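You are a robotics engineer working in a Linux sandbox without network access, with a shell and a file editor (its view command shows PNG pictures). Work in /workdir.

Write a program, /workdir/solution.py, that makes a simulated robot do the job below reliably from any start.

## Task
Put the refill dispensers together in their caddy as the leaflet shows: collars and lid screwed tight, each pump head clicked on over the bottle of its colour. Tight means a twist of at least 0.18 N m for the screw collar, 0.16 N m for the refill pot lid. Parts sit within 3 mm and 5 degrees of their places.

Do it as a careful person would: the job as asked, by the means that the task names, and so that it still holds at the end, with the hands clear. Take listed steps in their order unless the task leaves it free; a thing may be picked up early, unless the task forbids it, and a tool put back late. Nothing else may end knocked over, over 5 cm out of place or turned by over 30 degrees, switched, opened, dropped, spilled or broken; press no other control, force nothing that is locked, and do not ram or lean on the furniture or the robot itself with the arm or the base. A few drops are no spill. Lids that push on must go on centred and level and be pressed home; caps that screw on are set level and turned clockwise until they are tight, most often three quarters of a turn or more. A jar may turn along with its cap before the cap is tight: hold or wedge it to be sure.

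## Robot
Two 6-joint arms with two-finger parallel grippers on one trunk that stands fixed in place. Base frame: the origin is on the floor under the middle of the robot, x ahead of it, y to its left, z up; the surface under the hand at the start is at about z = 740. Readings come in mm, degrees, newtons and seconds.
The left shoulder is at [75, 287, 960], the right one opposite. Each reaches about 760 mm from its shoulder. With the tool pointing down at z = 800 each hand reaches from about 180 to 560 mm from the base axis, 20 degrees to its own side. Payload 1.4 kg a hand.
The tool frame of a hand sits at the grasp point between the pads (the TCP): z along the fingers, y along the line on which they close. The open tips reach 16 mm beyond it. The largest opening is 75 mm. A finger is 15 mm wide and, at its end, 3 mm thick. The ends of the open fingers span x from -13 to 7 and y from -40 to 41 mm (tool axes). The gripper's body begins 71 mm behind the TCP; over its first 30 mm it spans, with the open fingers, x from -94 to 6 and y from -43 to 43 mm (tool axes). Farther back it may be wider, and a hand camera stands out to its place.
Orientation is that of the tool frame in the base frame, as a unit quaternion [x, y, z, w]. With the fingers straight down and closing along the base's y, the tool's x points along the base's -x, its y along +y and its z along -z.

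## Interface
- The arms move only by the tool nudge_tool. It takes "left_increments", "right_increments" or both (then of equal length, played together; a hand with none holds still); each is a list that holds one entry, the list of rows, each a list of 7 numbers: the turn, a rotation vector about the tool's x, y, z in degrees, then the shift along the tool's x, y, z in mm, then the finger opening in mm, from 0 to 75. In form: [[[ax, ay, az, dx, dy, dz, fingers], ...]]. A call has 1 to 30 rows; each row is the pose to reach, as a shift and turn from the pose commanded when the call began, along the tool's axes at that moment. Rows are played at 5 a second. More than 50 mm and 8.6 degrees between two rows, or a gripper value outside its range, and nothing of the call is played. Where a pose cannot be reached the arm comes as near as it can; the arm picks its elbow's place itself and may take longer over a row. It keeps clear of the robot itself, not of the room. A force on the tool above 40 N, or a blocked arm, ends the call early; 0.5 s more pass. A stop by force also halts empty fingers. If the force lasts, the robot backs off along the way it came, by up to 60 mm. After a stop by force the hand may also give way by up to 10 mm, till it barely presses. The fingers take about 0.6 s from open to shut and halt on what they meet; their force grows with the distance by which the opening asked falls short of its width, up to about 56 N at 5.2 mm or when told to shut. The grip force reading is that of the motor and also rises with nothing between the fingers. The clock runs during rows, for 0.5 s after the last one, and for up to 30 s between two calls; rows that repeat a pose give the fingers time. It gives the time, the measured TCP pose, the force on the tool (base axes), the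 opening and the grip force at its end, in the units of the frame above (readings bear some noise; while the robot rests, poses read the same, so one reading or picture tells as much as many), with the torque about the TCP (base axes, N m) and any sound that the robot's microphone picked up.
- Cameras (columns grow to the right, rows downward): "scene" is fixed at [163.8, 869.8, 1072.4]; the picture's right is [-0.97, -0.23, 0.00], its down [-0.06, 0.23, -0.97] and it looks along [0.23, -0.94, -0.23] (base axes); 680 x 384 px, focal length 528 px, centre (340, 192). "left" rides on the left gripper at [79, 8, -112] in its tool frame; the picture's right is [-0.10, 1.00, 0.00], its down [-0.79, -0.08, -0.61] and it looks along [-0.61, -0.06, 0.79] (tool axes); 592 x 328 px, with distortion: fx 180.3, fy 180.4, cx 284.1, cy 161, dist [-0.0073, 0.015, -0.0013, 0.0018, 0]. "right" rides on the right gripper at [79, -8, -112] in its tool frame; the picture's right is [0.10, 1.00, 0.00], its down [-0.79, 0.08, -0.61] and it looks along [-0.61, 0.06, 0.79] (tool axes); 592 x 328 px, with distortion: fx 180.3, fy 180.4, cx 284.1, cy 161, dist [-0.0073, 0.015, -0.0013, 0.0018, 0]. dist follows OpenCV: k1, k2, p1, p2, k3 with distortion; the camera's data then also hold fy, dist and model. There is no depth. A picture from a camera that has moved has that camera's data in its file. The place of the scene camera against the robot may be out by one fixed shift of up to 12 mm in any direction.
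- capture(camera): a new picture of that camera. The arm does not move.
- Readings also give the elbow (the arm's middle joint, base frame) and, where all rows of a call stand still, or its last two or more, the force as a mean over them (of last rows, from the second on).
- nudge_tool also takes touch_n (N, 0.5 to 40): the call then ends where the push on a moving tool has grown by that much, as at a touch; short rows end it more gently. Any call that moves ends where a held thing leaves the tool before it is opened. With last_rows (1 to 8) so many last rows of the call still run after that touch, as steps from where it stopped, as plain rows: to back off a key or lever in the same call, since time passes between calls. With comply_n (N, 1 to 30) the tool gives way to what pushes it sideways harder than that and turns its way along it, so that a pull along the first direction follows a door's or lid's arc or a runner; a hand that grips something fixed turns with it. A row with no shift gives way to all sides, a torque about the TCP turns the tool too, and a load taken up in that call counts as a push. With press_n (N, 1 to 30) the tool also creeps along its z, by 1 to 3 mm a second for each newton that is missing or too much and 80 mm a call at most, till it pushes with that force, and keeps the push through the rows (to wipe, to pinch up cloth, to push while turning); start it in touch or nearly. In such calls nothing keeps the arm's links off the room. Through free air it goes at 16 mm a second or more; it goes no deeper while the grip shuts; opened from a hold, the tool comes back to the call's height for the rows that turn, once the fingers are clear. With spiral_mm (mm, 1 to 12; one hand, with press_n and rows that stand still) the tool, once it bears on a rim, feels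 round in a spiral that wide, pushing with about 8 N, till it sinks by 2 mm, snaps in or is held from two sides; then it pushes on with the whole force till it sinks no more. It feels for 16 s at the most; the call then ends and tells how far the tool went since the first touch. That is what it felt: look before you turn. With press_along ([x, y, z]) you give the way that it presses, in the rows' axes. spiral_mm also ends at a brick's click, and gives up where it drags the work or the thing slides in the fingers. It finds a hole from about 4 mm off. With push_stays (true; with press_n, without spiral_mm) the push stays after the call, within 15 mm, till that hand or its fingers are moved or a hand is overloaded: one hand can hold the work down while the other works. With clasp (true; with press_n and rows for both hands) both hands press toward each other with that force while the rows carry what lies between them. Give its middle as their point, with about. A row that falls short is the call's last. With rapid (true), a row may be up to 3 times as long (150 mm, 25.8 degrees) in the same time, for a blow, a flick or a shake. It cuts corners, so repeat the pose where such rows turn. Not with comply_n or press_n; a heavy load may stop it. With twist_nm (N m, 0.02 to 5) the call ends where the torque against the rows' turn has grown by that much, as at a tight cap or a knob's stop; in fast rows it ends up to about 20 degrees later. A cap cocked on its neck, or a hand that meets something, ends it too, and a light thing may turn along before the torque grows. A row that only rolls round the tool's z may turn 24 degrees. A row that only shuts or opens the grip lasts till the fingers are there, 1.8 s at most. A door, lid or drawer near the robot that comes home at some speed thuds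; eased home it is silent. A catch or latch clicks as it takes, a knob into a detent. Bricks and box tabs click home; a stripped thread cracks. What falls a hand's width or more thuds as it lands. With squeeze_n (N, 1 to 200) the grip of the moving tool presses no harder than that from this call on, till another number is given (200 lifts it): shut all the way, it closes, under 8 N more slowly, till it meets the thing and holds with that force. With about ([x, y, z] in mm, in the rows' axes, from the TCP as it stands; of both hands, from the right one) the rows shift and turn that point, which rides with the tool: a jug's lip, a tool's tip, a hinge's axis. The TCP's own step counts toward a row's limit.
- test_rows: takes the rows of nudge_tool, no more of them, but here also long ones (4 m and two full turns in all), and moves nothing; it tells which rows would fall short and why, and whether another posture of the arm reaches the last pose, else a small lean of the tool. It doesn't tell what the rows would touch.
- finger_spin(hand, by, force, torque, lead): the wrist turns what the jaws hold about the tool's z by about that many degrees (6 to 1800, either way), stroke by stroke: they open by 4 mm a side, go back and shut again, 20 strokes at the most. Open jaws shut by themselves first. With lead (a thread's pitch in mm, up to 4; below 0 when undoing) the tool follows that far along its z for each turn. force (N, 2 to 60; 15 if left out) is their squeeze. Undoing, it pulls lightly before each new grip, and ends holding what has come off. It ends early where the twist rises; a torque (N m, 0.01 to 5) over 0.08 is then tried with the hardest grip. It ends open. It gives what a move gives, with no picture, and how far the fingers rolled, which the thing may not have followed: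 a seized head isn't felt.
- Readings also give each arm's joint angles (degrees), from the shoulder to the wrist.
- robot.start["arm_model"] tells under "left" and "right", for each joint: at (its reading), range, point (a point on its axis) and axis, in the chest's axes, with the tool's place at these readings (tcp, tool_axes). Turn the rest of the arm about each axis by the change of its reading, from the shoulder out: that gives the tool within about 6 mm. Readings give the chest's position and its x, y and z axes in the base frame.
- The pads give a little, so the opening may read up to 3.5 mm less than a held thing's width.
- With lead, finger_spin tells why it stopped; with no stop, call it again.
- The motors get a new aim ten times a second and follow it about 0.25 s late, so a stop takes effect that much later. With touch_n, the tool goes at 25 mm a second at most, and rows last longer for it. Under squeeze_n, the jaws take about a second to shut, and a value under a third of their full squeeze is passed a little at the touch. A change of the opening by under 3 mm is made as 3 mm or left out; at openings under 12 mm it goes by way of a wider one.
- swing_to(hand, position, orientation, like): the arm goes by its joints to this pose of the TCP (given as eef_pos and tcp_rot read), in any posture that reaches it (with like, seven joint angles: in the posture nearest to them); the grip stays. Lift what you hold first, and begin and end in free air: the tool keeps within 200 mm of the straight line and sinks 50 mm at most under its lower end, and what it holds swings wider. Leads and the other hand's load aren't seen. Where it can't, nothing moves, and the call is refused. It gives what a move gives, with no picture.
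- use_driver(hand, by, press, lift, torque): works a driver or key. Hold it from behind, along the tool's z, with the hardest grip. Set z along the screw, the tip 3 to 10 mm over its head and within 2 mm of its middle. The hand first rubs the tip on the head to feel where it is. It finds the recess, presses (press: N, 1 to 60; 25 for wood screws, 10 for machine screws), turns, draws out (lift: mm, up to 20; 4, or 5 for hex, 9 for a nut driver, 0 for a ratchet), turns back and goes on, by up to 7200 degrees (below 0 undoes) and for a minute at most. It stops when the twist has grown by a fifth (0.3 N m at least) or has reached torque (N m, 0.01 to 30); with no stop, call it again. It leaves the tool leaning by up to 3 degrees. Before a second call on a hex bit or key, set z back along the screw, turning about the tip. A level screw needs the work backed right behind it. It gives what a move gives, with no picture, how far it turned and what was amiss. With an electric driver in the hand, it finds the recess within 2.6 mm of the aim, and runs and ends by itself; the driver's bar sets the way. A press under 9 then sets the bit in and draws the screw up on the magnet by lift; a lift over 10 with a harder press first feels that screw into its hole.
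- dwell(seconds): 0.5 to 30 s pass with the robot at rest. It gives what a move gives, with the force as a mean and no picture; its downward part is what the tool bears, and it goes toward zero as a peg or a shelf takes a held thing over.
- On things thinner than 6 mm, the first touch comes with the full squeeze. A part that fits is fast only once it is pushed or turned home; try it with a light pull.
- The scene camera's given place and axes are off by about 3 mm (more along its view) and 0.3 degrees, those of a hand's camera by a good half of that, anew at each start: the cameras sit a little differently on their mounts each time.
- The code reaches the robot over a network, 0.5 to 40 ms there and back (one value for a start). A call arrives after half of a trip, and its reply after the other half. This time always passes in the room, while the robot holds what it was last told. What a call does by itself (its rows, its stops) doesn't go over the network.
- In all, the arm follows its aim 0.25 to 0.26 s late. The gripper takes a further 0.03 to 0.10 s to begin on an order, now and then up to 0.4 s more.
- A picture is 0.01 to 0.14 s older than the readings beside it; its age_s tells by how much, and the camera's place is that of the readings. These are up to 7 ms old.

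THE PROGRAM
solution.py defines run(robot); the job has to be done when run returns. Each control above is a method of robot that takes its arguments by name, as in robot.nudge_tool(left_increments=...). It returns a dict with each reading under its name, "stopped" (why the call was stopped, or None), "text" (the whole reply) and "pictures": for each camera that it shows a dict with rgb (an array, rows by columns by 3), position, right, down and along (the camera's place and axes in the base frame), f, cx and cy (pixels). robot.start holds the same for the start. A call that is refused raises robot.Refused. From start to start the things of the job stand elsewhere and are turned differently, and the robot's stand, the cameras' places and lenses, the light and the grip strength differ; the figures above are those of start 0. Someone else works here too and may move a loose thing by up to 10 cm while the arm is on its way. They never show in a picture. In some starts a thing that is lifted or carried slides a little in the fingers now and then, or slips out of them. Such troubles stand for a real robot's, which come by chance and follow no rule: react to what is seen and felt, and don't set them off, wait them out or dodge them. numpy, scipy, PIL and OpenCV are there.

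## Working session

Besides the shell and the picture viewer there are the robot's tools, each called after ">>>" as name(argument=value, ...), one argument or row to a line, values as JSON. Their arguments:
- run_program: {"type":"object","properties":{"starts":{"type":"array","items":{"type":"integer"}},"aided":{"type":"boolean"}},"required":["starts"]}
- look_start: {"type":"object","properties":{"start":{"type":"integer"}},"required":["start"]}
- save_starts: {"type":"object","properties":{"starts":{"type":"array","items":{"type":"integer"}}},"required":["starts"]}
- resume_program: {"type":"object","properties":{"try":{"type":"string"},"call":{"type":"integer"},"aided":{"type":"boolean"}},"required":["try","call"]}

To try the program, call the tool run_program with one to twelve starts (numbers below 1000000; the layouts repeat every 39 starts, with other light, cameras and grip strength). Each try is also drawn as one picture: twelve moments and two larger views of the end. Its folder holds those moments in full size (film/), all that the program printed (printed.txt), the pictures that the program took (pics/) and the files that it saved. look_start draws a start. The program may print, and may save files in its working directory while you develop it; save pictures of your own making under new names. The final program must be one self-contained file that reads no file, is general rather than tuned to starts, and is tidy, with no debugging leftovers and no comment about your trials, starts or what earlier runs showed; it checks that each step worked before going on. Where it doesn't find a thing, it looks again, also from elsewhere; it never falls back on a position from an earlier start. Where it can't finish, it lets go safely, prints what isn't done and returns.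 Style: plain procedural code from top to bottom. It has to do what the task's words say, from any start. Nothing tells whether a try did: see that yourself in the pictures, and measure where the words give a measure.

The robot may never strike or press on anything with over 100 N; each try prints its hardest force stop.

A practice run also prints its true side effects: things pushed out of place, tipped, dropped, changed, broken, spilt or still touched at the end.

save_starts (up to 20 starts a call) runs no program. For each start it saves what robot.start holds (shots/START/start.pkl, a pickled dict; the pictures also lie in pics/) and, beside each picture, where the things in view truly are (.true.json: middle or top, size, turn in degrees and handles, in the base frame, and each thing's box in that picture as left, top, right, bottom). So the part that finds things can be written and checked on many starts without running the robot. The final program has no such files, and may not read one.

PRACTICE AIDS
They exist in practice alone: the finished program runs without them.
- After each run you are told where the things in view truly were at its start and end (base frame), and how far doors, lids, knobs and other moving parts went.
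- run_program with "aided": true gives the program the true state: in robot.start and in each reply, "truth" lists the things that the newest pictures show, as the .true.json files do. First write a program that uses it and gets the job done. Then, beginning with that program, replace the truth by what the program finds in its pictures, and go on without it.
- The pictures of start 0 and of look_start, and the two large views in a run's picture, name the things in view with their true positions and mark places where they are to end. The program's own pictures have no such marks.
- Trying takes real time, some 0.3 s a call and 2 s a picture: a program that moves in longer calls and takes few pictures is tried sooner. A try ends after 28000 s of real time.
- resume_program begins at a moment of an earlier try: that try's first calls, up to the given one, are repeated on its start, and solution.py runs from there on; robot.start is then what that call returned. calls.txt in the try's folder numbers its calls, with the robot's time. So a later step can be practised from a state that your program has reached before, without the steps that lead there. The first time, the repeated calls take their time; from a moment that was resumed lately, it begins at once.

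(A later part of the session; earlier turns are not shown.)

```bash
cd /workdir; cat src/60_clear.py src/62_looking.py src/65_grips.py
```

```text
# ---------------------------------------------------------------- keeping clear

@functools.lru_cache(None)
def gripper_balls(opening):
    """Balls that make up the hand, as rows of centre and radius in the tool frame."""
    balls = []
    for z in (16, 10, 3, -4, -12, -20, -29, -38, -48, -56, -62, -70):
        front = np.interp(-z, (-16, 20, 48, 62), (-6, -42, -74, -94))
        thick = np.interp(-z, (-16, 20, 48, 62), (3, 11, 19, 24))
        for share in np.linspace(0, 1, int((7 - front) / 12) + 2):
            for outward in (0, thick + share * (3 - thick)):
                balls += [(7 + share * (front - 7), side * (opening / 2 + outward), z, 0) for side in (-1, 1)]
    balls += [(x, y, -86, 16) for x in (-79, -56, -32, -9) for y in (-28, -9, 9, 28)]
    balls += [(-44, 0, -120, 32), (-44, 0, -166, 45), (87, 0, -123, 25)] + [(x, 0, -127, 8) for x in (5, 25, 45)]
    return np.array(balls)


@functools.lru_cache(None)
def thing_balls(kind):
    """Points on a thing's skin, in the form of gripper_balls."""
    points = []
    for is_round, low, high in SOLIDS[kind]:
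        for z in np.linspace(low[2], high[2], int((high[2] - low[2]) / 12) + 2):
            if is_round:
                points += [high[0] * heading(angle) + z * UP for angle in range(0, 360, 45)]
            else:
                xs, ys = (np.linspace(low[i], high[i], int((high[i] - low[i]) / 14) + 2) for i in (0, 1))
                points += [(x, y, z) for x in xs for y in ys[[0, -1]]] + [(x, y, z) for x in xs[[0, -1]] for y in ys]
    return np.c_[points, np.zeros(len(points))]


def placed(T, balls):
    return np.c_[apply(T, balls[:, :3]), balls[:, 3]]


def gap_to(thing, balls):
    """The least distance between balls and a thing."""
    local = (balls[:, :3] - thing.T[:3, 3]) @ thing.T[:3, :3]
    nearest = np.inf
    for is_round, low, high in SOLIDS[thing.kind]:
        out = np.abs(local - (low + high) / 2) - (high - low) / 2
        if is_round:
            out = np.c_[np.hypot(local[:, 0], local[:, 1]) - high[0], out[:, 2]]
        distance = np.linalg.norm(np.maximum(out, 0), axis=1) + np.minimum(out.max(1), 0)
        nearest = min(nearest, (distance - balls[:, 3]).min())
    return nearest


def clearance(balls, skip=()):
    """The least distance between balls and the things that stand about, up to 40."""
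    nearest = 40.0
    low, high = (balls[:, :3] - balls[:, 3:]).min(0) - nearest, (balls[:, :3] + balls[:, 3:]).max(0) + nearest
    for thing in things_of("shelf", "leaflet", "wall", "cloth", "rack", *RESTS):
        if thing.held is None and thing not in skip:
            middle, half = extent(thing.kind)
            middle, half = apply(thing.T, middle), np.abs(thing.T[:3, :3]) @ half
            if (middle + half > low).all() and (middle - half < high).all():
                nearest = min(nearest, gap_to(thing, balls))
    return nearest


def headroom(balls):
    """How far the lowest ball is over the table or a board."""
    return (balls[:, 2] - balls[:, 3] - ground_at(balls[:, :3])).min()


def hand_balls(hand):
    """The hand with what it holds."""
    balls, load = gripper_balls(round(width(hand))), S.holding[hand]
    return balls if load is None else np.vstack([balls, placed(load.held, thing_balls(load.kind))])


def drawn_in(hand, T):
    """The pose, brought toward the shoulder as far as the arm's reach asks for; or None."""
    inward = unit((shoulder(hand) - T[:3, 3]) * [1, 1, 0])
    for distance in range(0, 160, 10):
        nearer = pose(T[:3, 3] + distance * inward, T[:3, :3])
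        if joint_room(joints_at(hand, nearer)) > 3:
            return nearer
    return None


def travel(hand, goal, opening=None):
    """Takes the hand up, across and down to the goal, no higher than it must go to clear everything."""
    if S.working not in (None, hand):
        travel(S.working, parking_pose(S.working))
    S.working = hand
    start, balls = aim(hand), hand_balls(hand)
    if opening is not None:
        balls = np.vstack([balls, gripper_balls(round(opening))])
    enough = min(4, *(clearance(placed(T, balls)) - 1 for T in (start, goal)))
    ways = []
    for height in np.arange(min(start[2, 3], goal[2, 3]), 1100, 20):
        a, b = (drawn_in(hand, raised(T, max(height - T[2, 3], 0))) for T in (start, goal))
        up, down = (None, None) if a is None or b is None else (straight(hand, start, a, 25), straight(hand, b, goal, 20))
        if up and down:
            qa, qb = up[-1], joints_at(hand, b)
            across = np.vstack([placed(tool_at(hand, q), balls) for q in np.linspace(qa, qb, 4 + int(np.abs(qb - qa).max() / 2.5))])
            ends = clearance(np.vstack([placed(tool_at(hand, q), balls) for q in up + down]))
            lack = max(17 - min(clearance(across), headroom(across)), 0) + 3 * max(enough - ends, 0)
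            ways.append((lack, up + sweep(hand, qa, qb) + down))
            if lack == 0:
                break
    lack, joints = min(ways, key=lambda way: way[0], default=(np.inf, None))
    if lack > 0:
        note("  travel lacks", round(lack, 1))
    if lack > 25:
        raise Mishap("there is no free way")
    play(hand, joints + joints[-1:], opening)


def stance_cost(hand, T, opening, rise, skip=(), wanted=12.0):
    """How bad it is to come down from a height to pose T and work there; infinite where it cannot be done."""
    q = joints_at(hand, T)
    room = joint_room(q)
    if room < 4 or (room := min(room, joint_room(joints_at(hand, raised(T, rise))))) < 4:
        return np.inf
    balls = placed(T, gripper_balls(round(opening)))
    column = np.vstack([balls + [0, 0, z, 0] for z in np.linspace(0, rise, int(np.ceil(rise / 15)) + 1)])
    gap = min(clearance(column, skip), headroom(balls[balls[:, 3] > 0]))
    if gap < wanted / 4:
        return np.inf
    return (max(22 - room, 0) / 12) ** 2 + (3 * max(1 - gap / wanted, 0)) ** 2 + (q[5] / 100) ** 2
# ---------------------------------------------------------------- looking closely

def viewpoint(target, distance, skip=(), direction=None):
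    """The best hand and pose for a picture of a point, if asked from a direction; and how bad they are."""
    best = np.inf, None, None
    points = target + 8 * np.vstack([np.eye(3), -np.eye(3)])
    blinds = [thing for thing in things_of("rack", *RESTS) if thing not in skip]
    for hand, yaw, pitch, lean, extra in itertools.product(SIDE, (0, -35, 35, -70, 70), (12, 25, 0, 38), (19, 7), (0, 35, 70)):
        R = tool_axes(bearing(target - shoulder(hand)) + yaw, pitch)
        ray = R @ rot_y(-lean) @ UP
        eye = target - (distance + extra) * ray
        cost = 0.5 * (hand != S.working) + (extra / 40) ** 2
        cost += 12 * (1 + ray @ direction) if direction is not None else (yaw / 90) ** 2 + ((pitch + lean - 30) / 25) ** 2
        T = pose(eye - R @ MOUNT[hand][:3, 3], R)
        if cost < best[0] and (cost := cost + stance_cost(hand, T, 75, 0, wanted=35)) < best[0]:
            hidden = [is_hidden(apply(inverse(b.T), eye), apply(inverse(b.T), points), b.kind, 3) for b in blinds]
            best = min(best, (cost + 8 * np.any(hidden, 0).mean(), hand, T), key=lambda option: option[0])
    return best


def look_at(target, distance, skip=(), direction=None):
    _, hand, T = viewpoint(target, distance, skip, direction)
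    if hand is None:
        raise Mishap("no hand can get a view of the place")
    travel(hand, T, 75)
    return look(hand)


def slant(angle):
    """The direction of a camera that looks down at a slant, from the robot's side or by an angle beside it."""
    return unit(UP - 0.6 * heading(angle))


def standing(thing, loose):
    """The freedoms of a thing that stands on something."""
    is_round = thing.kind in ("lid", "collar", "insert") and abs(thing.T[2, 2]) > 0.9
    return [loose, loose, 0.3, 0.1, 0.1, 0.01 if is_round else loose * (3 if thing.kind == "head" else 1)]


def refit(thing, views, spread, reaches=(4, 3, 2, 2), scatter=0.0):
    """Fits a thing anew near where it is thought to be; tells whether the views bear that out."""
    others = [other for other in things_of("rack", *RESTS) if other is not thing]
    starts = [thing.T] + [pose(scatter * heading(angle)) @ thing.T for angle in range(0, 360, 60) if scatter]
    fits = [fit_edges(thing, T, views, spread, reaches, others, swell=SWELL[thing.kind]) for T in starts]
    fit = max(fits, key=lambda fit: fit.match)
    note("  refit", thing.kind, fit.count, round(fit.match, 2), round(fit.size, 3), difference(fit.T, thing.T))
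    if fit.count < 12 or fit.match < 0.45:
        return False
    thing.T, thing.match = fit.T, fit.match
    return True


def sweeps(last):
    """Ever more pictures in which to look for a thing: round its last place, then all over the table."""
    if last is not None:
        yield [look_at(last, 300, direction=slant(angle)) for angle in (-50, 50)]
    board, tray = things_of("board")[0], things_of("tray")[0]
    sides = [(board, -1), (tray, 1)] if last is None or last[1] < 0 else [(tray, 1), (board, -1)]
    for near, side in sides:
        yield [look_at(near.T[:3, 3] + [x, side * y, 0], 270, direction=unit(UP - [0.4, 0, 0]))
               for x, y in ((-90, 110), (150, 90), (150, -90), (-90, -110), (-60, -280), (120, -280))]


def locate(thing):
    """Finds a loose thing from close by, and looks farther round where it is not at its last place."""
    last = None if thing.T is None else centre(thing)
    distance = 190 + np.linalg.norm(extent(thing.kind)[1])
    views = [] if last is None else [look_at(last, distance, [thing])]
    if views and thing.kind == "insert" and thing.T[2, 2] > 0.9 and refit(thing, views, standing(thing, 3), scatter=4):
        return
    if views and find(thing, views, last) and thing.score > 1.5 and thing.T[2, 2] > 0.9:
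        return
    for views in itertools.chain([views] if views else [], sweeps(last)):
        if find(thing, views):
            place = centre(thing)
            close = [look_at(place, distance, [thing], slant(angle)) for angle in (-45, 45)]
            if find(thing, close, place):
                return
    thing.T = None
    raise Mishap("it is not to be seen")


def follow_caddy():
    """Moves what sits in the caddy along with it."""
    for thing in S.things:
        if thing.seat is not None:
            thing.T = seat_at(*thing.seat)


def seat_at(pocket, height):
    return S.caddy.T @ pose([POCKETS[pocket], 0, POCKET_FLOOR + height])


def locate_caddy():
    """Finds the caddy from close by, and looks farther round where it is not at its last place."""
    caddy, last = S.caddy, centre(S.caddy)
    inside = [caddy] + [thing for thing in S.things if thing.seat]
    views = [look_at(last, 260, inside)]
    found = refit(caddy, views, standing(caddy, 5), (6, 4, 3, 2, 2)) and caddy.match > 0.75
    for views in () if found else itertools.chain([views], sweeps(last)):
        sightings = [sight_caddy(view, [guess for _, guess in caddy_guesses(view)]) for view in views]
        for sighting in sorted(filter(None, sightings), key=lambda s: -s.match)[:1]:
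            yaw = bearing(caddy.T[:, 0])
            caddy.T = pose([*sighting.T[:2, 3], TABLE], rot_z(yaw + wrap(bearing(sighting.T[:, 0]) - yaw, 180)))
            follow_caddy()
            found = refit(caddy, [look_at(centre(caddy), 260, inside)], standing(caddy, 5), (6, 4, 3, 2, 2))
        if found:
            break
    if not found:
        raise Mishap("the caddy is not to be seen")
    follow_caddy()


def lettering(view, side):
    """How much more fine detail the middle of a long side of the caddy has than the wood round it."""
    along, up = np.meshgrid(np.arange(-60, 60.1, 0.5), np.arange(4, 26.1, 0.5))
    face = apply(S.caddy.T, np.stack([along, np.full_like(along, 38 * side), up], -1))
    light = np.log(sample(view.image.mean(2), project(view.lens, view.camera, face), cv2.INTER_CUBIC) + 4)
    detail = np.abs(cv2.GaussianBlur(light, (0, 0), 1.5, sigmaY=2.5) - cv2.GaussianBlur(light, (0, 0), 6, sigmaY=2.5))
    band = np.abs(up - 15) < 5
    return np.percentile(detail[band & (np.abs(along) < 26)], 75) / np.percentile(detail[np.abs(along) > 32], 75)


def find_front():
    """Tells the caddy's front by its logo, and turns its pose round where that is on the other side."""
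    caddy, votes = S.caddy, []
    faces = [(side, apply(caddy.T, [0, 38 * side, 15]), unit(1.3 * side * caddy.T[:3, 1] + UP)) for side in (-1, 1)]
    side, middle, direction = min(faces, key=lambda face: viewpoint(face[1], 150, [caddy], face[2])[0])
    for turn in (0, -25, 25):
        view = look_at(middle, 150, [caddy], rot_z(turn) @ direction)
        if not refit(caddy, [view], standing(caddy, 5), (6, 4, 3, 2, 2)):
            raise Mishap("it is not where it was")
        votes.append(np.log(lettering(view, side) / 1.7))
        note("  lettering", side, np.exp(votes[-1]) * 1.7)
        if abs(sum(votes)) > 0.35:
            break
    if (sum(votes) > 0) == (side > 0):
        caddy.T = caddy.T @ pose([0, 0, 0], rot_z(180))
# ---------------------------------------------------------------- choosing grips

# Width, height of the pads' middle over the foot, and how far that point lies beyond the TCP.
GRIP = {"bottle": (40, 60, 0), "pot": (40, 35, 7), "lid": (43.4, 10, 8), "collar": (30, 10, 8),
        "head": (18, 10, 8), "insert": (12, 94.5, 8), "caddy": (21, 23, 6)}
# From what height a thing is taken, and from what height it is put.
RISE = {"bottle": (60, 45), "pot": (50, 45), "lid": (45, 30), "collar": (45, 50), "head": (45, 30),
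        "insert": (95, 100), "caddy": (45, 20)}
# After what turn about its axis a thing looks the same, as far as grips go.
PERIOD = {"bottle": 90, "pot": 90, "lid": 15, "collar": 15, "insert": 15, "head": 360, "caddy": 360}
ENDWISE = (13.5, 166.5, 193.5, 346.5)  # grips on a head from its back to the tip of its nozzle


def grips(kind):
    """The grips on a kind of thing, as the hand's yaw and pitch in the thing's frame."""
    yaws = {"caddy": (90, 270), "head": (65, 90, 115, 262, 270, 278) + ENDWISE}.get(kind, range(0, 360, PERIOD[kind]))
    low, high = {"caddy": (7.5, 45), "insert": (-45, 60)}.get(kind, (-180, 180))
    return itertools.product(yaws, np.arange(low, high, 7.5))


def grip_width(kind, yaw):
    return 35 if yaw in ENDWISE else GRIP[kind][0]


@functools.lru_cache(None)
def grip_pose(kind, yaw, pitch):
    """The tool's pose in the frame of a thing that it grips."""
    _, height, beyond = GRIP[kind]
    R = tool_axes(yaw, pitch)
    if yaw in ENDWISE:
        return pose([0, -8.5, 13] - R @ [-4, 0, 10], R)
    return pose(height * UP - beyond * R[:, 2], R)


def sinking(T, opening):
    """By how much a pose has to be raised for the fingers to stay off the ground."""
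    return max(1 - headroom(placed(T, gripper_balls(round(opening)))), 0)


def stack_at(T):
    """The things that stand on the upright axis through pose T."""
    return [thing for thing in things_of(*RESTS) if np.linalg.norm((thing.T - T)[:2, 3]) < 8]


def stances(thing, places, putting, seated=False):
    """For each hand and grip, the cheapest of the places (cost, pose) at which it can take or put the thing."""
    kind, best = thing.kind, {}
    for extra, T in places:
        skip = [thing] + (stack_at(T) if seated else []) + (things_of("rack") if kind == "insert" and T[2, 2] > 0.9 else [])
        for yaw, pitch in grips(kind):
            P, opening = T @ grip_pose(kind, yaw, pitch), grip_width(kind, yaw) + (10 if putting else 17)
            if P[2, 2] > -0.55 or abs(P[2, 1]) > 0.1 or seated and yaw in ENDWISE:
                continue
            sink = sinking(P, opening) if P[2, 3] < TABLE + 45 else 0
            base = extra + ((180 - tilt_of(P)) / 28) ** 2 + (sink / (4 if putting else 1.7)) ** 2
            base += 1.5 * np.cos(np.radians(yaw)) ** 2 * seated + 2 * (yaw in ENDWISE)
            for hand in SIDE:
                known = best.get((hand, yaw, pitch), (np.inf,))[0]
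                if sink < (9 if putting else 4) and base < known:
                    cost = base + stance_cost(hand, raised(P, sink), opening, RISE[kind][putting], skip)
                    if cost < known:
                        best[hand, yaw, pitch] = cost, T
    return best


def link(kind, takes, puts, slack=(0,)):
    """The cheapest way to take and put with one grip; the thing may be let go askew by the slack."""
    ends, plan = {}, SimpleNamespace(cost=np.inf)
    for ((hand, yaw, pitch), (cost, T)), askew in itertools.product(puts.items(), slack):
        key, end = (hand, yaw % PERIOD[kind], wrap(pitch + askew)), (cost + (askew / 7) ** 2, (yaw, pitch), T)
        ends[key] = min(ends.get(key, end), end, key=lambda option: option[0])
    for (hand, yaw, pitch), (cost, _) in takes.items():
        more, put, T = ends.get((hand, yaw % PERIOD[kind], pitch), (np.inf, None, None))
        if cost + more < plan.cost:
            plan = SimpleNamespace(cost=cost + more, hand=hand, take=(yaw, pitch), put=put, goal=T,
                                   turn=grip_pose(kind, *put) @ inverse(grip_pose(kind, yaw, pitch)))
    return plan


def room_map(skip):
    """For each cell of the table, how far it is to the nearest thing or edge."""
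    free = S.table.astype(np.uint8)
    for thing in things_of("tray", "board", "leaflet", "wall", "rack", *RESTS):
        for points in hulls(thing.kind) if thing is not skip else ():
            cells = cv2.convexHull(np.round((apply(thing.T, points)[:, 1::-1] - [YS[0], XS[0]]) / CELL).astype(np.int32))
            cv2.drawContours(free, [cells], 0, 0, 1 if thing.kind in ("tray", "board") else -1)
    return CELL * cv2.distanceTransform(free, cv2.DIST_L2, 5)


def room_for(kind, R, spots, room):
    """How much room a thing, turned by R, has on each of the spots."""
    points = spots[:, None] + ((thing_balls(kind)[:, :3] - middle_of(kind)) @ R.T)[:, :2]
    return sample(room, (points[..., ::-1] - [YS[0], XS[0]]) / CELL).min(1)


def free_places(thing, R, room, count):
    """Places (cost, pose) in easy reach where the thing, turned by R, has room to rest."""
    spots = np.array(list(itertools.product(range(270, 520, 15), range(-480, 481, 15))), float)
    gaps = room_for(thing.kind, R, spots, room)
    costs = (np.maximum(45 - gaps, 0) / 16) ** 2 + np.where(gaps > 9, 0, np.inf)
    costs += (np.linalg.norm(spots - centre(thing)[:2], axis=1) / 300) ** 2
    costs += np.min([((np.linalg.norm(spots - shoulder(hand)[:2], axis=1) - 350) / 70) ** 2 for hand in SIDE], 0)
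    places = []
    while len(places) < count and costs.min() < np.inf:
        spot = spots[costs.argmin()]
        places.append((costs.min(), resting(thing.kind, R, spot)))
        costs[np.linalg.norm(spots - spot, axis=1) < 70] = np.inf
    return places


def plan_relay(thing, takes, puts):
    """The best move to another place on the table, from where the thing can go on or at least lies better."""
    kind, room, best = thing.kind, room_map(thing), SimpleNamespace(total=np.inf)
    for rest in sorted(RESTS[kind], key=lambda R: -R[2, 2]):
        yaws = range(0, PERIOD[kind] if rest[2, 2] > 0.9 else 360, 30)
        places = sorted((place for yaw in yaws for place in free_places(thing, rot_z(yaw) @ rest, room, 3)), key=lambda p: p[0])
        for cost, T in places if rest[2, 2] > thing.T[2, 2] - 0.2 and rest[2, 2] < thing.T[2, 2] + 1.3 else ():
            dead_end = 40 + tilt_of(T) / 2
            if cost + 2 + dead_end * (rest[2, 2] < 0.9) * (best.total < 40) < best.total:
                plan = link(kind, takes, stances(thing, [(cost, T)], True), (0, -7.5, 7.5, -15, 15) if kind != "caddy" else (0,))
                if plan.cost < best.total:
                    plan.total = plan.cost + min(link(kind, stances(thing, [(0, T)], False), puts).cost, dead_end)
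                    best = min(best, plan, key=lambda option: option.total)
    return best


def caddy_places():
    """Places (cost, pose) for the caddy at which both hands can work on it."""
    room, places = room_map(S.caddy), []
    spots = np.array(list(itertools.product(range(300, 481, 15), range(-150, 166, 15))), float)
    for yaw in range(0, 181, 10):
        pockets = spots[:, None] + np.outer(POCKETS, heading(yaw)[:2])
        left, right = (np.linalg.norm(pockets - shoulder(hand)[:2], axis=2) for hand in SIDE)
        costs = (np.maximum(np.c_[right[:, :3] - 400, left[:, :3] - 460, left[:, 3] - 420], 0) ** 2).sum(1) / 40 ** 2
        costs += (np.maximum(320 - pockets[..., 0], 0) ** 2).sum(1) / 25 ** 2 + 2 * np.cos(np.radians(yaw)) ** 2
        gaps = room_for("caddy", rot_z(yaw), spots, room)
        costs += (np.maximum(35 - gaps, 0) / 14) ** 2
        places += [(cost, pose([*spot, TABLE], rot_z(yaw))) for cost, spot, gap in zip(costs, spots, gaps) if gap > 11]
    return sorted(places, key=lambda place: place[0])[:10]
```

```bash
cd /workdir; cat src/70_handling.py src/75_screwing.py src/80_job.py
```

```text
# ---------------------------------------------------------------- taking and putting

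SQUEEZE = {"bottle": 200, "pot": 200, "lid": 30, "collar": 30, "head": 200, "insert": 25, "caddy": 200}
WEIGHT = {"bottle": 0.8, "pot": 0.5, "lid": 0.1, "collar": 0.1, "head": 0.1, "insert": 0.1, "caddy": 1.5}


def held_pose(hand):
    return tool(hand) @ S.holding[hand].held


def check_load(hand, may_have_slid=True):
    """Takes a picture and measures anew how the thing lies in the fingers."""
    thing, view, T = S.holding[hand], look(hand), tool(hand)
    before, swell = held_pose(hand), SWELL[thing.kind]
    others = [other for other in things_of("rack", *RESTS) if other is not thing]
    best = fit_edges(thing, before, [view], [0.3, 0.7, 0.3, 0.4, 0.4, 0.4], (3, 2, 2), others, None, swell, T[:3, :3])
    if may_have_slid and (best.match < 0.85 * thing.match or np.abs(difference(best.T, before)).max() > 0.7):
        for slide, tilt in itertools.product((0, 3, 6, 9, 13), (0, -7, 7)):
            guess = turned(raised(before, -slide), T[:3, 3], tilt * T[:3, 1])
            fit = fit_edges(thing, guess, [view], [2.5, 0.8, 2.5, 1, 5, 1], (4, 3, 2, 2), others, None, swell / 3, T[:3, :3])
            if fit.match > best.match + 0.04:
                best = fit
    note("  load", thing.kind, best.count, round(best.match, 2), round(best.size, 3), difference(best.T, before), width(hand))
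    thing.T, thing.held, thing.match = best.T, inverse(T) @ best.T, best.match
    return view


def shut_on(hand, expected, squeeze):
    """Shuts the fingers; opens them again where they do not hold something of the expected width."""
    opening = S.opening[hand]
    set_fingers(hand, 0, squeeze_n=squeeze)
    if not -5 < width(hand) - expected < 3:
        found = width(hand)
        set_fingers(hand, opening)
        raise Mishap(f"the fingers shut to {found:.0f} mm instead of {expected:.0f} mm")


def pick(thing, plan):
    """Comes down on a thing with two looks on the way, grips it and lifts it."""
    hand, kind, views = plan.hand, thing.kind, []
    grip, size = grip_pose(kind, *plan.take), grip_width(kind, plan.take[0])

    def over(height):
        return raised(thing.T @ grip, height + sinking(thing.T @ grip, size + 17))

    travel(hand, over(45), size + 17)
    for height, reaches in ((12, (6, 4, 3, 2, 2)), (0, (4, 3, 2, 2))):
        views.append(look(hand))
        if not refit(thing, views[-1:], standing(thing, 4), reaches) or not refit(thing, views, standing(thing, 2)):
            raise Mishap("it is not where it was")
        creep(hand, over(height), 12 if height else 4)
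    settle(hand, over(0), 0.8)
    shut_on(hand, size, SQUEEZE[kind])
    refit(thing, [look(hand)], standing(thing, 1.5))
    thing.held, thing.seat, S.holding[hand] = inverse(tool(hand)) @ thing.T, None, thing
    note("  shut", width(hand), difference(thing.held, inverse(grip)))
    S.load[hand] = torques(hand, S.q[hand], UP * WEIGHT[kind], np.zeros(3)) / STIFFNESS
    shift(hand, UP * (92 if kind == "insert" and thing.T[2, 2] > 0.9 else 25), pace=12)
    check_load(hand)


def empty(hand):
    thing = S.holding[hand]
    thing.T = held_pose(hand)
    thing.held, S.holding[hand], S.load[hand] = None, None, np.zeros(6)


def withdraw(hand, height):
    """Lifts the hand straight up, as far as the arm's reach lets it."""
    for rise in range(int(height), 0, -5):
        if straight(hand, aim(hand), raised(tool(hand), rise)):
            go(hand, raised(tool(hand), rise), pace=12)
            return


def let_go(hand, rise=45):
    opening = min(width(hand) + 12, 75)
    empty(hand)
    set_fingers(hand, opening)
    withdraw(hand, rise)


def bear(hand, T, force, radii=(0, 0), turns=0.0):
    """Pushes the held thing down with a force at its pose T, circling from one radius to the other."""
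    held, rows = S.holding[hand].held, []
    shares = np.linspace(0, 1, int(7 * turns))
    offsets = [np.interp(s, (0, 1), radii) * heading(360 * turns * s) for s in shares] + [np.zeros(3)] * 3
    for offset in offsets:
        q = joints_at(hand, moved(T @ inverse(held), np.r_[offset, 0, 0, 0]))
        if joint_room(q) < 0:
            raise Mishap("a pose is out of reach")
        rows.append(q + S.load[hand] + torques(hand, q, -UP * force, held[:3, 3]) / STIFFNESS)
    play(hand, filled(hand, rows, 5, 1.2))


def relax(hand):
    """Takes a push off slowly."""
    play(hand, filled(hand, [S.q[hand] + S.load[hand]] * 2, 8, 2))


def hold_at(hand, T, tolerance=0.6):
    held = S.holding[hand].held
    settle(hand, T @ inverse(held), tolerance, held[:3, 3])


def set_down(hand, T, rest):
    """Puts the held thing on the table at pose T, from which it settles into the resting pose."""
    thing = S.holding[hand]
    T = resting(thing.kind, T[:3, :3], apply(rest, middle_of(thing.kind)))
    travel(hand, raised(T, 22) @ inverse(thing.held))
    check_load(hand)
    T = raised(T, sinking(T @ inverse(thing.held), width(hand) + 12))
    creep(hand, raised(T, 1) @ inverse(thing.held))
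    bear(hand, T, 1 + WEIGHT[thing.kind])
    let_go(hand, 60)
    thing.T = rest


def fetch(thing, goals, seated):
    """Takes a thing up so that it can be put at one of the goals; where no grip does, it is moved on the table first."""
    for _ in range(4):
        locate_caddy() if thing is S.caddy else locate(thing)
        takes, puts = stances(thing, [(0, thing.T)], False), stances(thing, goals(), True, seated)
        plan = link(thing.kind, takes, puts)
        relay = plan_relay(thing, takes, puts) if plan.cost > 14 and takes else SimpleNamespace(total=np.inf)
        note(" plan", thing.kind, thing.colour, centre(thing), round(tilt_of(thing.T)), round(bearing(thing.T[:, 0])), len(takes), len(puts),
             [(round(p.cost, 1), p.hand, p.take, p.put, p.goal[:3, 3]) for p in (plan, relay) if hasattr(p, "hand")], relay.total)
        if plan.cost < relay.total + 6:
            pick(thing, plan)
            return plan
        if relay.total == np.inf:
            break
        pick(thing, relay)
        set_down(relay.hand, relay.goal @ relay.turn, relay.goal)
    raise Mishap("no grip takes it there")


def put_aside(hand):
    """Puts the held thing on a free spot of the table, or an insert back into the rack."""
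    thing = S.holding[hand]
    thing.T, room = held_pose(hand), room_map(thing)
    if thing.kind == "insert":
        places = [(0, T) for T in rack_places() if not [other for other in stack_at(T) if other is not thing]]
    else:
        rest = min(RESTS[thing.kind], key=lambda R: -R[2] @ thing.T[2, :3])
        places = [place for yaw in range(0, 360, 45) for place in free_places(thing, rot_z(yaw) @ rest, room, 3)]
    turns = [pose([0, 0, 0], rot_z(yaw)) for yaw in (range(0, 360, 30) if thing.kind == "insert" else (0,))]
    options = [(cost + stance_cost(hand, T @ turn @ inverse(thing.held), width(hand) + 12, RISE[thing.kind][1], things_of("rack") * (thing.kind == "insert")), T @ turn)
               for cost, T in places for turn in turns]
    cost, T = min(options, key=lambda option: option[0], default=(np.inf, None))
    if cost == np.inf:
        raise Mishap("there is no place to put it")
    if thing.kind == "insert":
        travel(hand, raised(T, 92) @ inverse(thing.held))
        hold_at(hand, raised(T, 85))
        hold_at(hand, raised(T, 22))
        bear(hand, T, 1.5, (1, 3), 2)
        let_go(hand)
    else:
        set_down(hand, T, T)


def rack_places():
    return [things_of("rack")[0].T @ pose([along, 0, 10]) for along in RACK_HOLES]


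def recover():
    """Gets the working hand empty and clear after a mishap."""
    hand = S.working
    thing = S.holding[hand]
    if thing is not None and width(hand) < 3:
        empty(hand)
        thing.T = resting(thing.kind, RESTS[thing.kind][0], centre(thing))
    relax(hand)
    if S.holding[hand] is None and S.opening[hand] == 0:
        set_fingers(hand, min(width(hand) + 12, 75))
    withdraw(hand, 50 if S.holding[hand] is None else RISE[thing.kind][1])
    if S.holding[hand] is not None:
        put_aside(hand)
# ---------------------------------------------------------------- screwing

LEAD = 3.0
TIGHT = 0.29  # N m, well above what is asked for and well below what strips a thread


def stroke_range(hand, cap, pitch):
    """The longest run of grip yaws, in the cap's frame, over which the hand can turn it."""
    outward = bearing(cap.T[:3, 3] - shoulder(hand)) - bearing(cap.T[:, 0])
    runs = [[]]
    for yaw in outward + np.arange(-105, 106, 7.5):
        if stance_cost(hand, cap.T @ grip_pose(cap.kind, yaw, pitch), GRIP[cap.kind][0] + 11, 16, stack_at(cap.T)) < 2.5:
            runs[-1].append(yaw)
        else:
            runs.append([])
    run = max(runs, key=len) or [0]
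    return run[0], run[-1]


def best_strokes(cap):
    """The hand and pitch that turn the cap farthest in one stroke, and the yaws at the stroke's ends."""
    options = [(hand, pitch, *stroke_range(hand, cap, pitch)) for hand in SIDE for pitch in (0, 8, 15, 22, 30)]
    hand, pitch, last, first = max(options, key=lambda o: min(o[3] - o[2], 150) - 1.5 * o[1] + 20 * (o[0] == S.working) - 200 * (o[3] - o[2] < 20))
    if first - last < 20:
        raise Mishap("no hand can turn it there")
    return hand, pitch, last, first


def arc(hand, cap, pitch, start, end, step, force=0.0):
    """The joints that take the hand round the cap's axis between two yaws, pushing down with a force."""
    rows = []
    for yaw in np.linspace(start, end, int(abs(end - start) / step) + 2)[1:]:
        grip = grip_pose(cap.kind, yaw, pitch)
        q = joints_at(hand, raised(cap.T @ grip, 1.5))
        rows.append(q + torques(hand, q, -UP * force, inverse(grip)[:3, 3]) / STIFFNESS)
    return rows


def yaw_on(hand, cap, near):
    """The hand's yaw in the cap's frame."""
    return near + wrap(bearing((inverse(cap.T) @ tool(hand))[:, 1]) - 90 - near)


def twist_of(hand):
    """The clockwise twist with which the hand turns, without the joints' friction."""
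    return S.reading[hand + "_ft_torque"][2] - 0.04


def tighten(hand, cap, pitch, yaw, last):
    """Turns on in small steps, pressing down so that the caddy stays; tells whether the cap got tight."""
    firm = 0
    while yaw - 4 > last - 8 and firm < 2:
        rows = arc(hand, cap, pitch, yaw, yaw - 3.6, 1.5, 7.0)
        play(hand, rows + rows[-1:])
        yaw = yaw_on(hand, cap, yaw)
        note("   tighten", round(yaw, 1), round(twist_of(hand), 2), S.reading[hand + "_ft_torque"])
        firm = firm + 1 if twist_of(hand) > TIGHT else 0
    return firm == 2


def screw(cap):
    """Turns a cap that sits on its neck clockwise, stroke by stroke, till it is tight."""
    hand, pitch, last, first = best_strokes(cap)
    note("  strokes", hand, pitch, round(last), round(first))
    size, turn, tight = GRIP[cap.kind][0], 0.0, False
    travel(hand, raised(cap.T @ grip_pose(cap.kind, first, pitch), 30), size + 11)
    sight_pocket(look(hand), cap.seat[0])
    while not tight:
        if turn > 1400:
            raise Mishap("it turns without getting tight")
        settle(hand, raised(cap.T @ grip_pose(cap.kind, first, pitch), 1.5), 1.0, tries=3)
        shut_on(hand, size, 45)
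        rows = arc(hand, cap, pitch, first, last, 7 if turn < 400 else 4, 2.5)
        stopped = play(hand, rows + rows[-1:], twist_nm=0.15)
        yaw = yaw_on(hand, cap, (first + last) / 2)
        note("  stroke", round(turn + first - yaw), stopped, round(twist_of(hand), 2), difference(tool(hand), cap.T @ grip_pose(cap.kind, yaw, pitch))[:3], width(hand))
        if stopped or twist_of(hand) > 0.15:
            tight = tighten(hand, cap, pitch, yaw, last)
            yaw = yaw_on(hand, cap, yaw)
        turn += first - yaw
        height = max(cap.seat[1] - LEAD * (first - yaw) / 360, HOME[cap.kind])
        cap.T, cap.seat = raised(cap.T, height - cap.seat[1]), (cap.seat[0], height)
        relax(hand)
        set_fingers(hand, size + 11)
        if not tight:
            play(hand, arc(hand, cap, pitch, yaw, first, 8))
    withdraw(hand, 45)
# ---------------------------------------------------------------- the job

COLOURS = ("green", "blue", "pink", "gold")  # of the jars, pocket by pocket
# Heights of a part's foot over the pocket's floor: where it may catch, where it comes to rest, and where it ends.
CATCH = {"bottle": 22, "pot": 22, "insert": 32, "collar": 95, "lid": 56, "head": 122.5}
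REST = {"bottle": 0, "pot": 0, "insert": 14, "collar": 88, "lid": 50, "head": 119}
HOME = {"bottle": 0, "pot": 0, "insert": 14, "collar": 82, "lid": 45, "head": 114}
# The heights from which it is looked at on its way down.
HOVER = {"bottle": (47, 27), "pot": (47, 27), "insert": (114, 38), "collar": (138, 112), "lid": (78, 62), "head": (147, 129)}


def parts_in(pocket):
    return [thing for thing in S.things if thing.seat is not None and thing.seat[0] == pocket]


def sight_pocket(view, pocket):
    """Measures where the caddy and the jar in a pocket stand; gives the pose of that jar's foot or of the pocket."""
    if not refit(S.caddy, [view], standing(S.caddy, 3)):
        raise Mishap("the caddy is not where it was")
    follow_caddy()
    axis = seat_at(pocket, 0)
    for jar in parts_in(pocket):
        if jar.kind in ("bottle", "pot") and refit(jar, [view], standing(jar, 1)):
            axis[:2, 3] = jar.T[:2, 3]
    for part in parts_in(pocket):
        part.T = raised(axis, part.seat[1])
    return axis


def height_of(hand):
    return held_pose(hand)[2, 3] - TABLE - POCKET_FLOOR


def bring_over(thing, pocket):
    """Fetches a part and holds it just over its place; gives the hand and the part's pose at height zero."""
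    kind = thing.kind
    plan = fetch(thing, lambda: [(0, seat_at(pocket, REST[kind]))], True)
    hand, base = plan.hand, seat_at(pocket, 0) @ plan.turn
    travel(hand, raised(base, HOVER[kind][0]) @ inverse(thing.held))
    base = sight_pocket(check_load(hand), pocket) @ plan.turn
    if kind in ("insert", "collar"):
        hold_at(hand, raised(base, HOVER[kind][0] - 12), 1.2)
    hold_at(hand, raised(base, HOVER[kind][1]), 1.2)
    base = sight_pocket(check_load(hand, kind != "insert"), pocket) @ plan.turn
    hold_at(hand, raised(base, CATCH[kind] + 3))
    note("  hover", difference(held_pose(hand), base))
    return hand, base


def feel_in(hand, base, force):
    """Lowers the held part, circling where it catches, till it rests in its place."""
    kind = S.holding[hand].kind
    catch, rest = CATCH[kind], REST[kind]
    through = catch - min(3.5, (catch - rest) / 2)
    bear(hand, raised(base, catch - 2), force - 1.5)
    note("  touch", difference(held_pose(hand), base))
    for radii in ((0.5, 2.5), (2.5, 4.5), (4.5, 7)):
        if height_of(hand) > through:
            bear(hand, raised(base, catch), force, radii, 3)
            note("  wiggle", difference(held_pose(hand), base))
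    if height_of(hand) > through:
        raise Mishap("it does not go in")
    for _ in range(6):
        height = height_of(hand)
        bear(hand, pose([*held_pose(hand)[:2, 3], base[2, 3] + max(height - 6, rest)], base[:3, :3]), force - 0.5, (1, 1), 1)
        note("  down", difference(held_pose(hand), base))
        if height_of(hand) > height - 1 or height_of(hand) < rest + 1:
            break
    if height_of(hand) > rest + 6:
        raise Mishap("it sticks on the way in")


def check_seat(thing, height):
    """Looks whether a part sits at this height in its pocket."""
    pocket = thing.seat[0]
    thing.seat = pocket, height
    sight_pocket(look(S.working), pocket)
    spread = [0.5, 0.5, 3, 1, 1, standing(thing, 2)[5]]
    seen = refit(thing, [look(S.working)], spread)
    note("  seat", seen, difference(thing.T, seat_at(pocket, height)))
    follow_caddy()


def place_caddy():
    """Stands the caddy where both hands can work on it."""
    caddy = S.caddy
    if not S.front_known:
        locate_caddy()
        find_front()
        S.front_known = True
    plan = fetch(caddy, caddy_places, False)
    set_down(plan.hand, plan.goal, plan.goal)
    locate_caddy()


def put_in(thing, pocket):
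    """Puts a jar into its pocket, an insert into its bottle or a cap on its neck."""
    hand, base = bring_over(thing, pocket)
    feel_in(hand, base, {"bottle": 4.5, "pot": 4.5, "insert": 2.5}.get(thing.kind, 3.5))
    let_go(hand, 55 if thing.kind == "bottle" else 40)
    thing.seat = pocket, REST[thing.kind]
    check_seat(thing, REST[thing.kind])


def screw_on(cap, pocket):
    if cap.seat is None:
        put_in(cap, pocket)
    screw(cap)
    check_seat(cap, HOME[cap.kind])


def click_on(head, pocket):
    """Sets a head on its stem and presses till it snaps."""
    hand, base = bring_over(head, pocket)
    bear(hand, raised(base, CATCH["head"] - 2), 1.5)
    note("  touch", difference(held_pose(hand), base))
    for radii in ((0.5, 2.5), (2.5, 4.5)):
        if height_of(hand) > REST["head"] + 1:
            bear(hand, raised(base, CATCH["head"] - 2), 2.5, radii, 3)
            note("  wiggle", difference(held_pose(hand), base))
    for force in (8, 13, 17, 21):
        bear(hand, pose([*held_pose(hand)[:2, 3], base[2, 3] + REST["head"]], base[:3, :3]), force)
        note("  press", force, difference(held_pose(hand), base), "snap" in S.reading["text"])
        if "snap" in S.reading["text"]:
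            break
    else:
        raise Mishap("it does not click on")
    relax(hand)
    let_go(hand, 40)
    head.seat = pocket, HOME["head"]
    check_seat(head, HOME["head"])


def next_of(kind, colour=None):
    """A part of this kind that is not yet in the caddy; one whose place is known comes first."""
    loose = [thing for thing in S.things if thing.kind == kind and colour in (None, thing.colour) and thing.seat is None]
    return min(loose, key=lambda thing: np.inf if thing.T is None else thing.T[0, 3])


def look_round():
    """Calibrates the arms and finds the furniture and the parts."""
    views, T = learn_the_arms()
    learn_wood(views)
    S.caddy, S.front_known = new_thing("caddy", T), False
    find_furniture(views)
    for T in rack_places():
        new_thing("insert", T, "white")
    for kind, colour in ([("bottle", colour) for colour in COLOURS[:3]] + [(kind, "gold") for kind in ("pot", "lid") + 3 * ("collar",)]
                         + [("head", colour) for colour in COLOURS[:3]]):
        find(new_thing(kind, None, colour), views)


def achieve(what, step, *arguments):
    """Tries a step till it has worked; tells whether it has."""
    note("STEP", what)
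    for _ in range(5):
        try:
            step(*arguments)
            return True
        except Mishap as mishap:
            print(f"{what}: {mishap}")
        for _ in range(2):
            try:
                recover()
                break
            except Mishap as mishap:
                print(f"{what}, getting clear: {mishap}")
    return False


def run(robot):
    begin(robot)
    look_round()
    steps = [(f"the {COLOURS[pocket]} {kind} into its pocket", put_in, kind, COLOURS[pocket], pocket)
             for kind, pocket in (("pot", 3), ("bottle", 0), ("bottle", 1), ("bottle", 2))]
    steps += [(f"an insert into the {COLOURS[pocket]} bottle", put_in, "insert", None, pocket) for pocket in range(3)]
    steps += [(f"a collar on the {COLOURS[pocket]} bottle", screw_on, "collar", None, pocket) for pocket in range(3)]
    steps += [(f"the {COLOURS[pocket]} head on its bottle", click_on, "head", COLOURS[pocket], pocket) for pocket in range(3)]
    steps += [("the lid on the pot", screw_on, "lid", None, 3)]
    left = [what for what, *_ in steps]
    if achieve("the caddy to a handy place", place_caddy):
        for what, step, kind, colour, pocket in steps:
            if not achieve(what, step, next_of(kind, colour), pocket):
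                break
            left.remove(what)
    travel(S.working, parking_pose(S.working))
    print("Not done: " + "; ".join(left) if left else "All done.")
```

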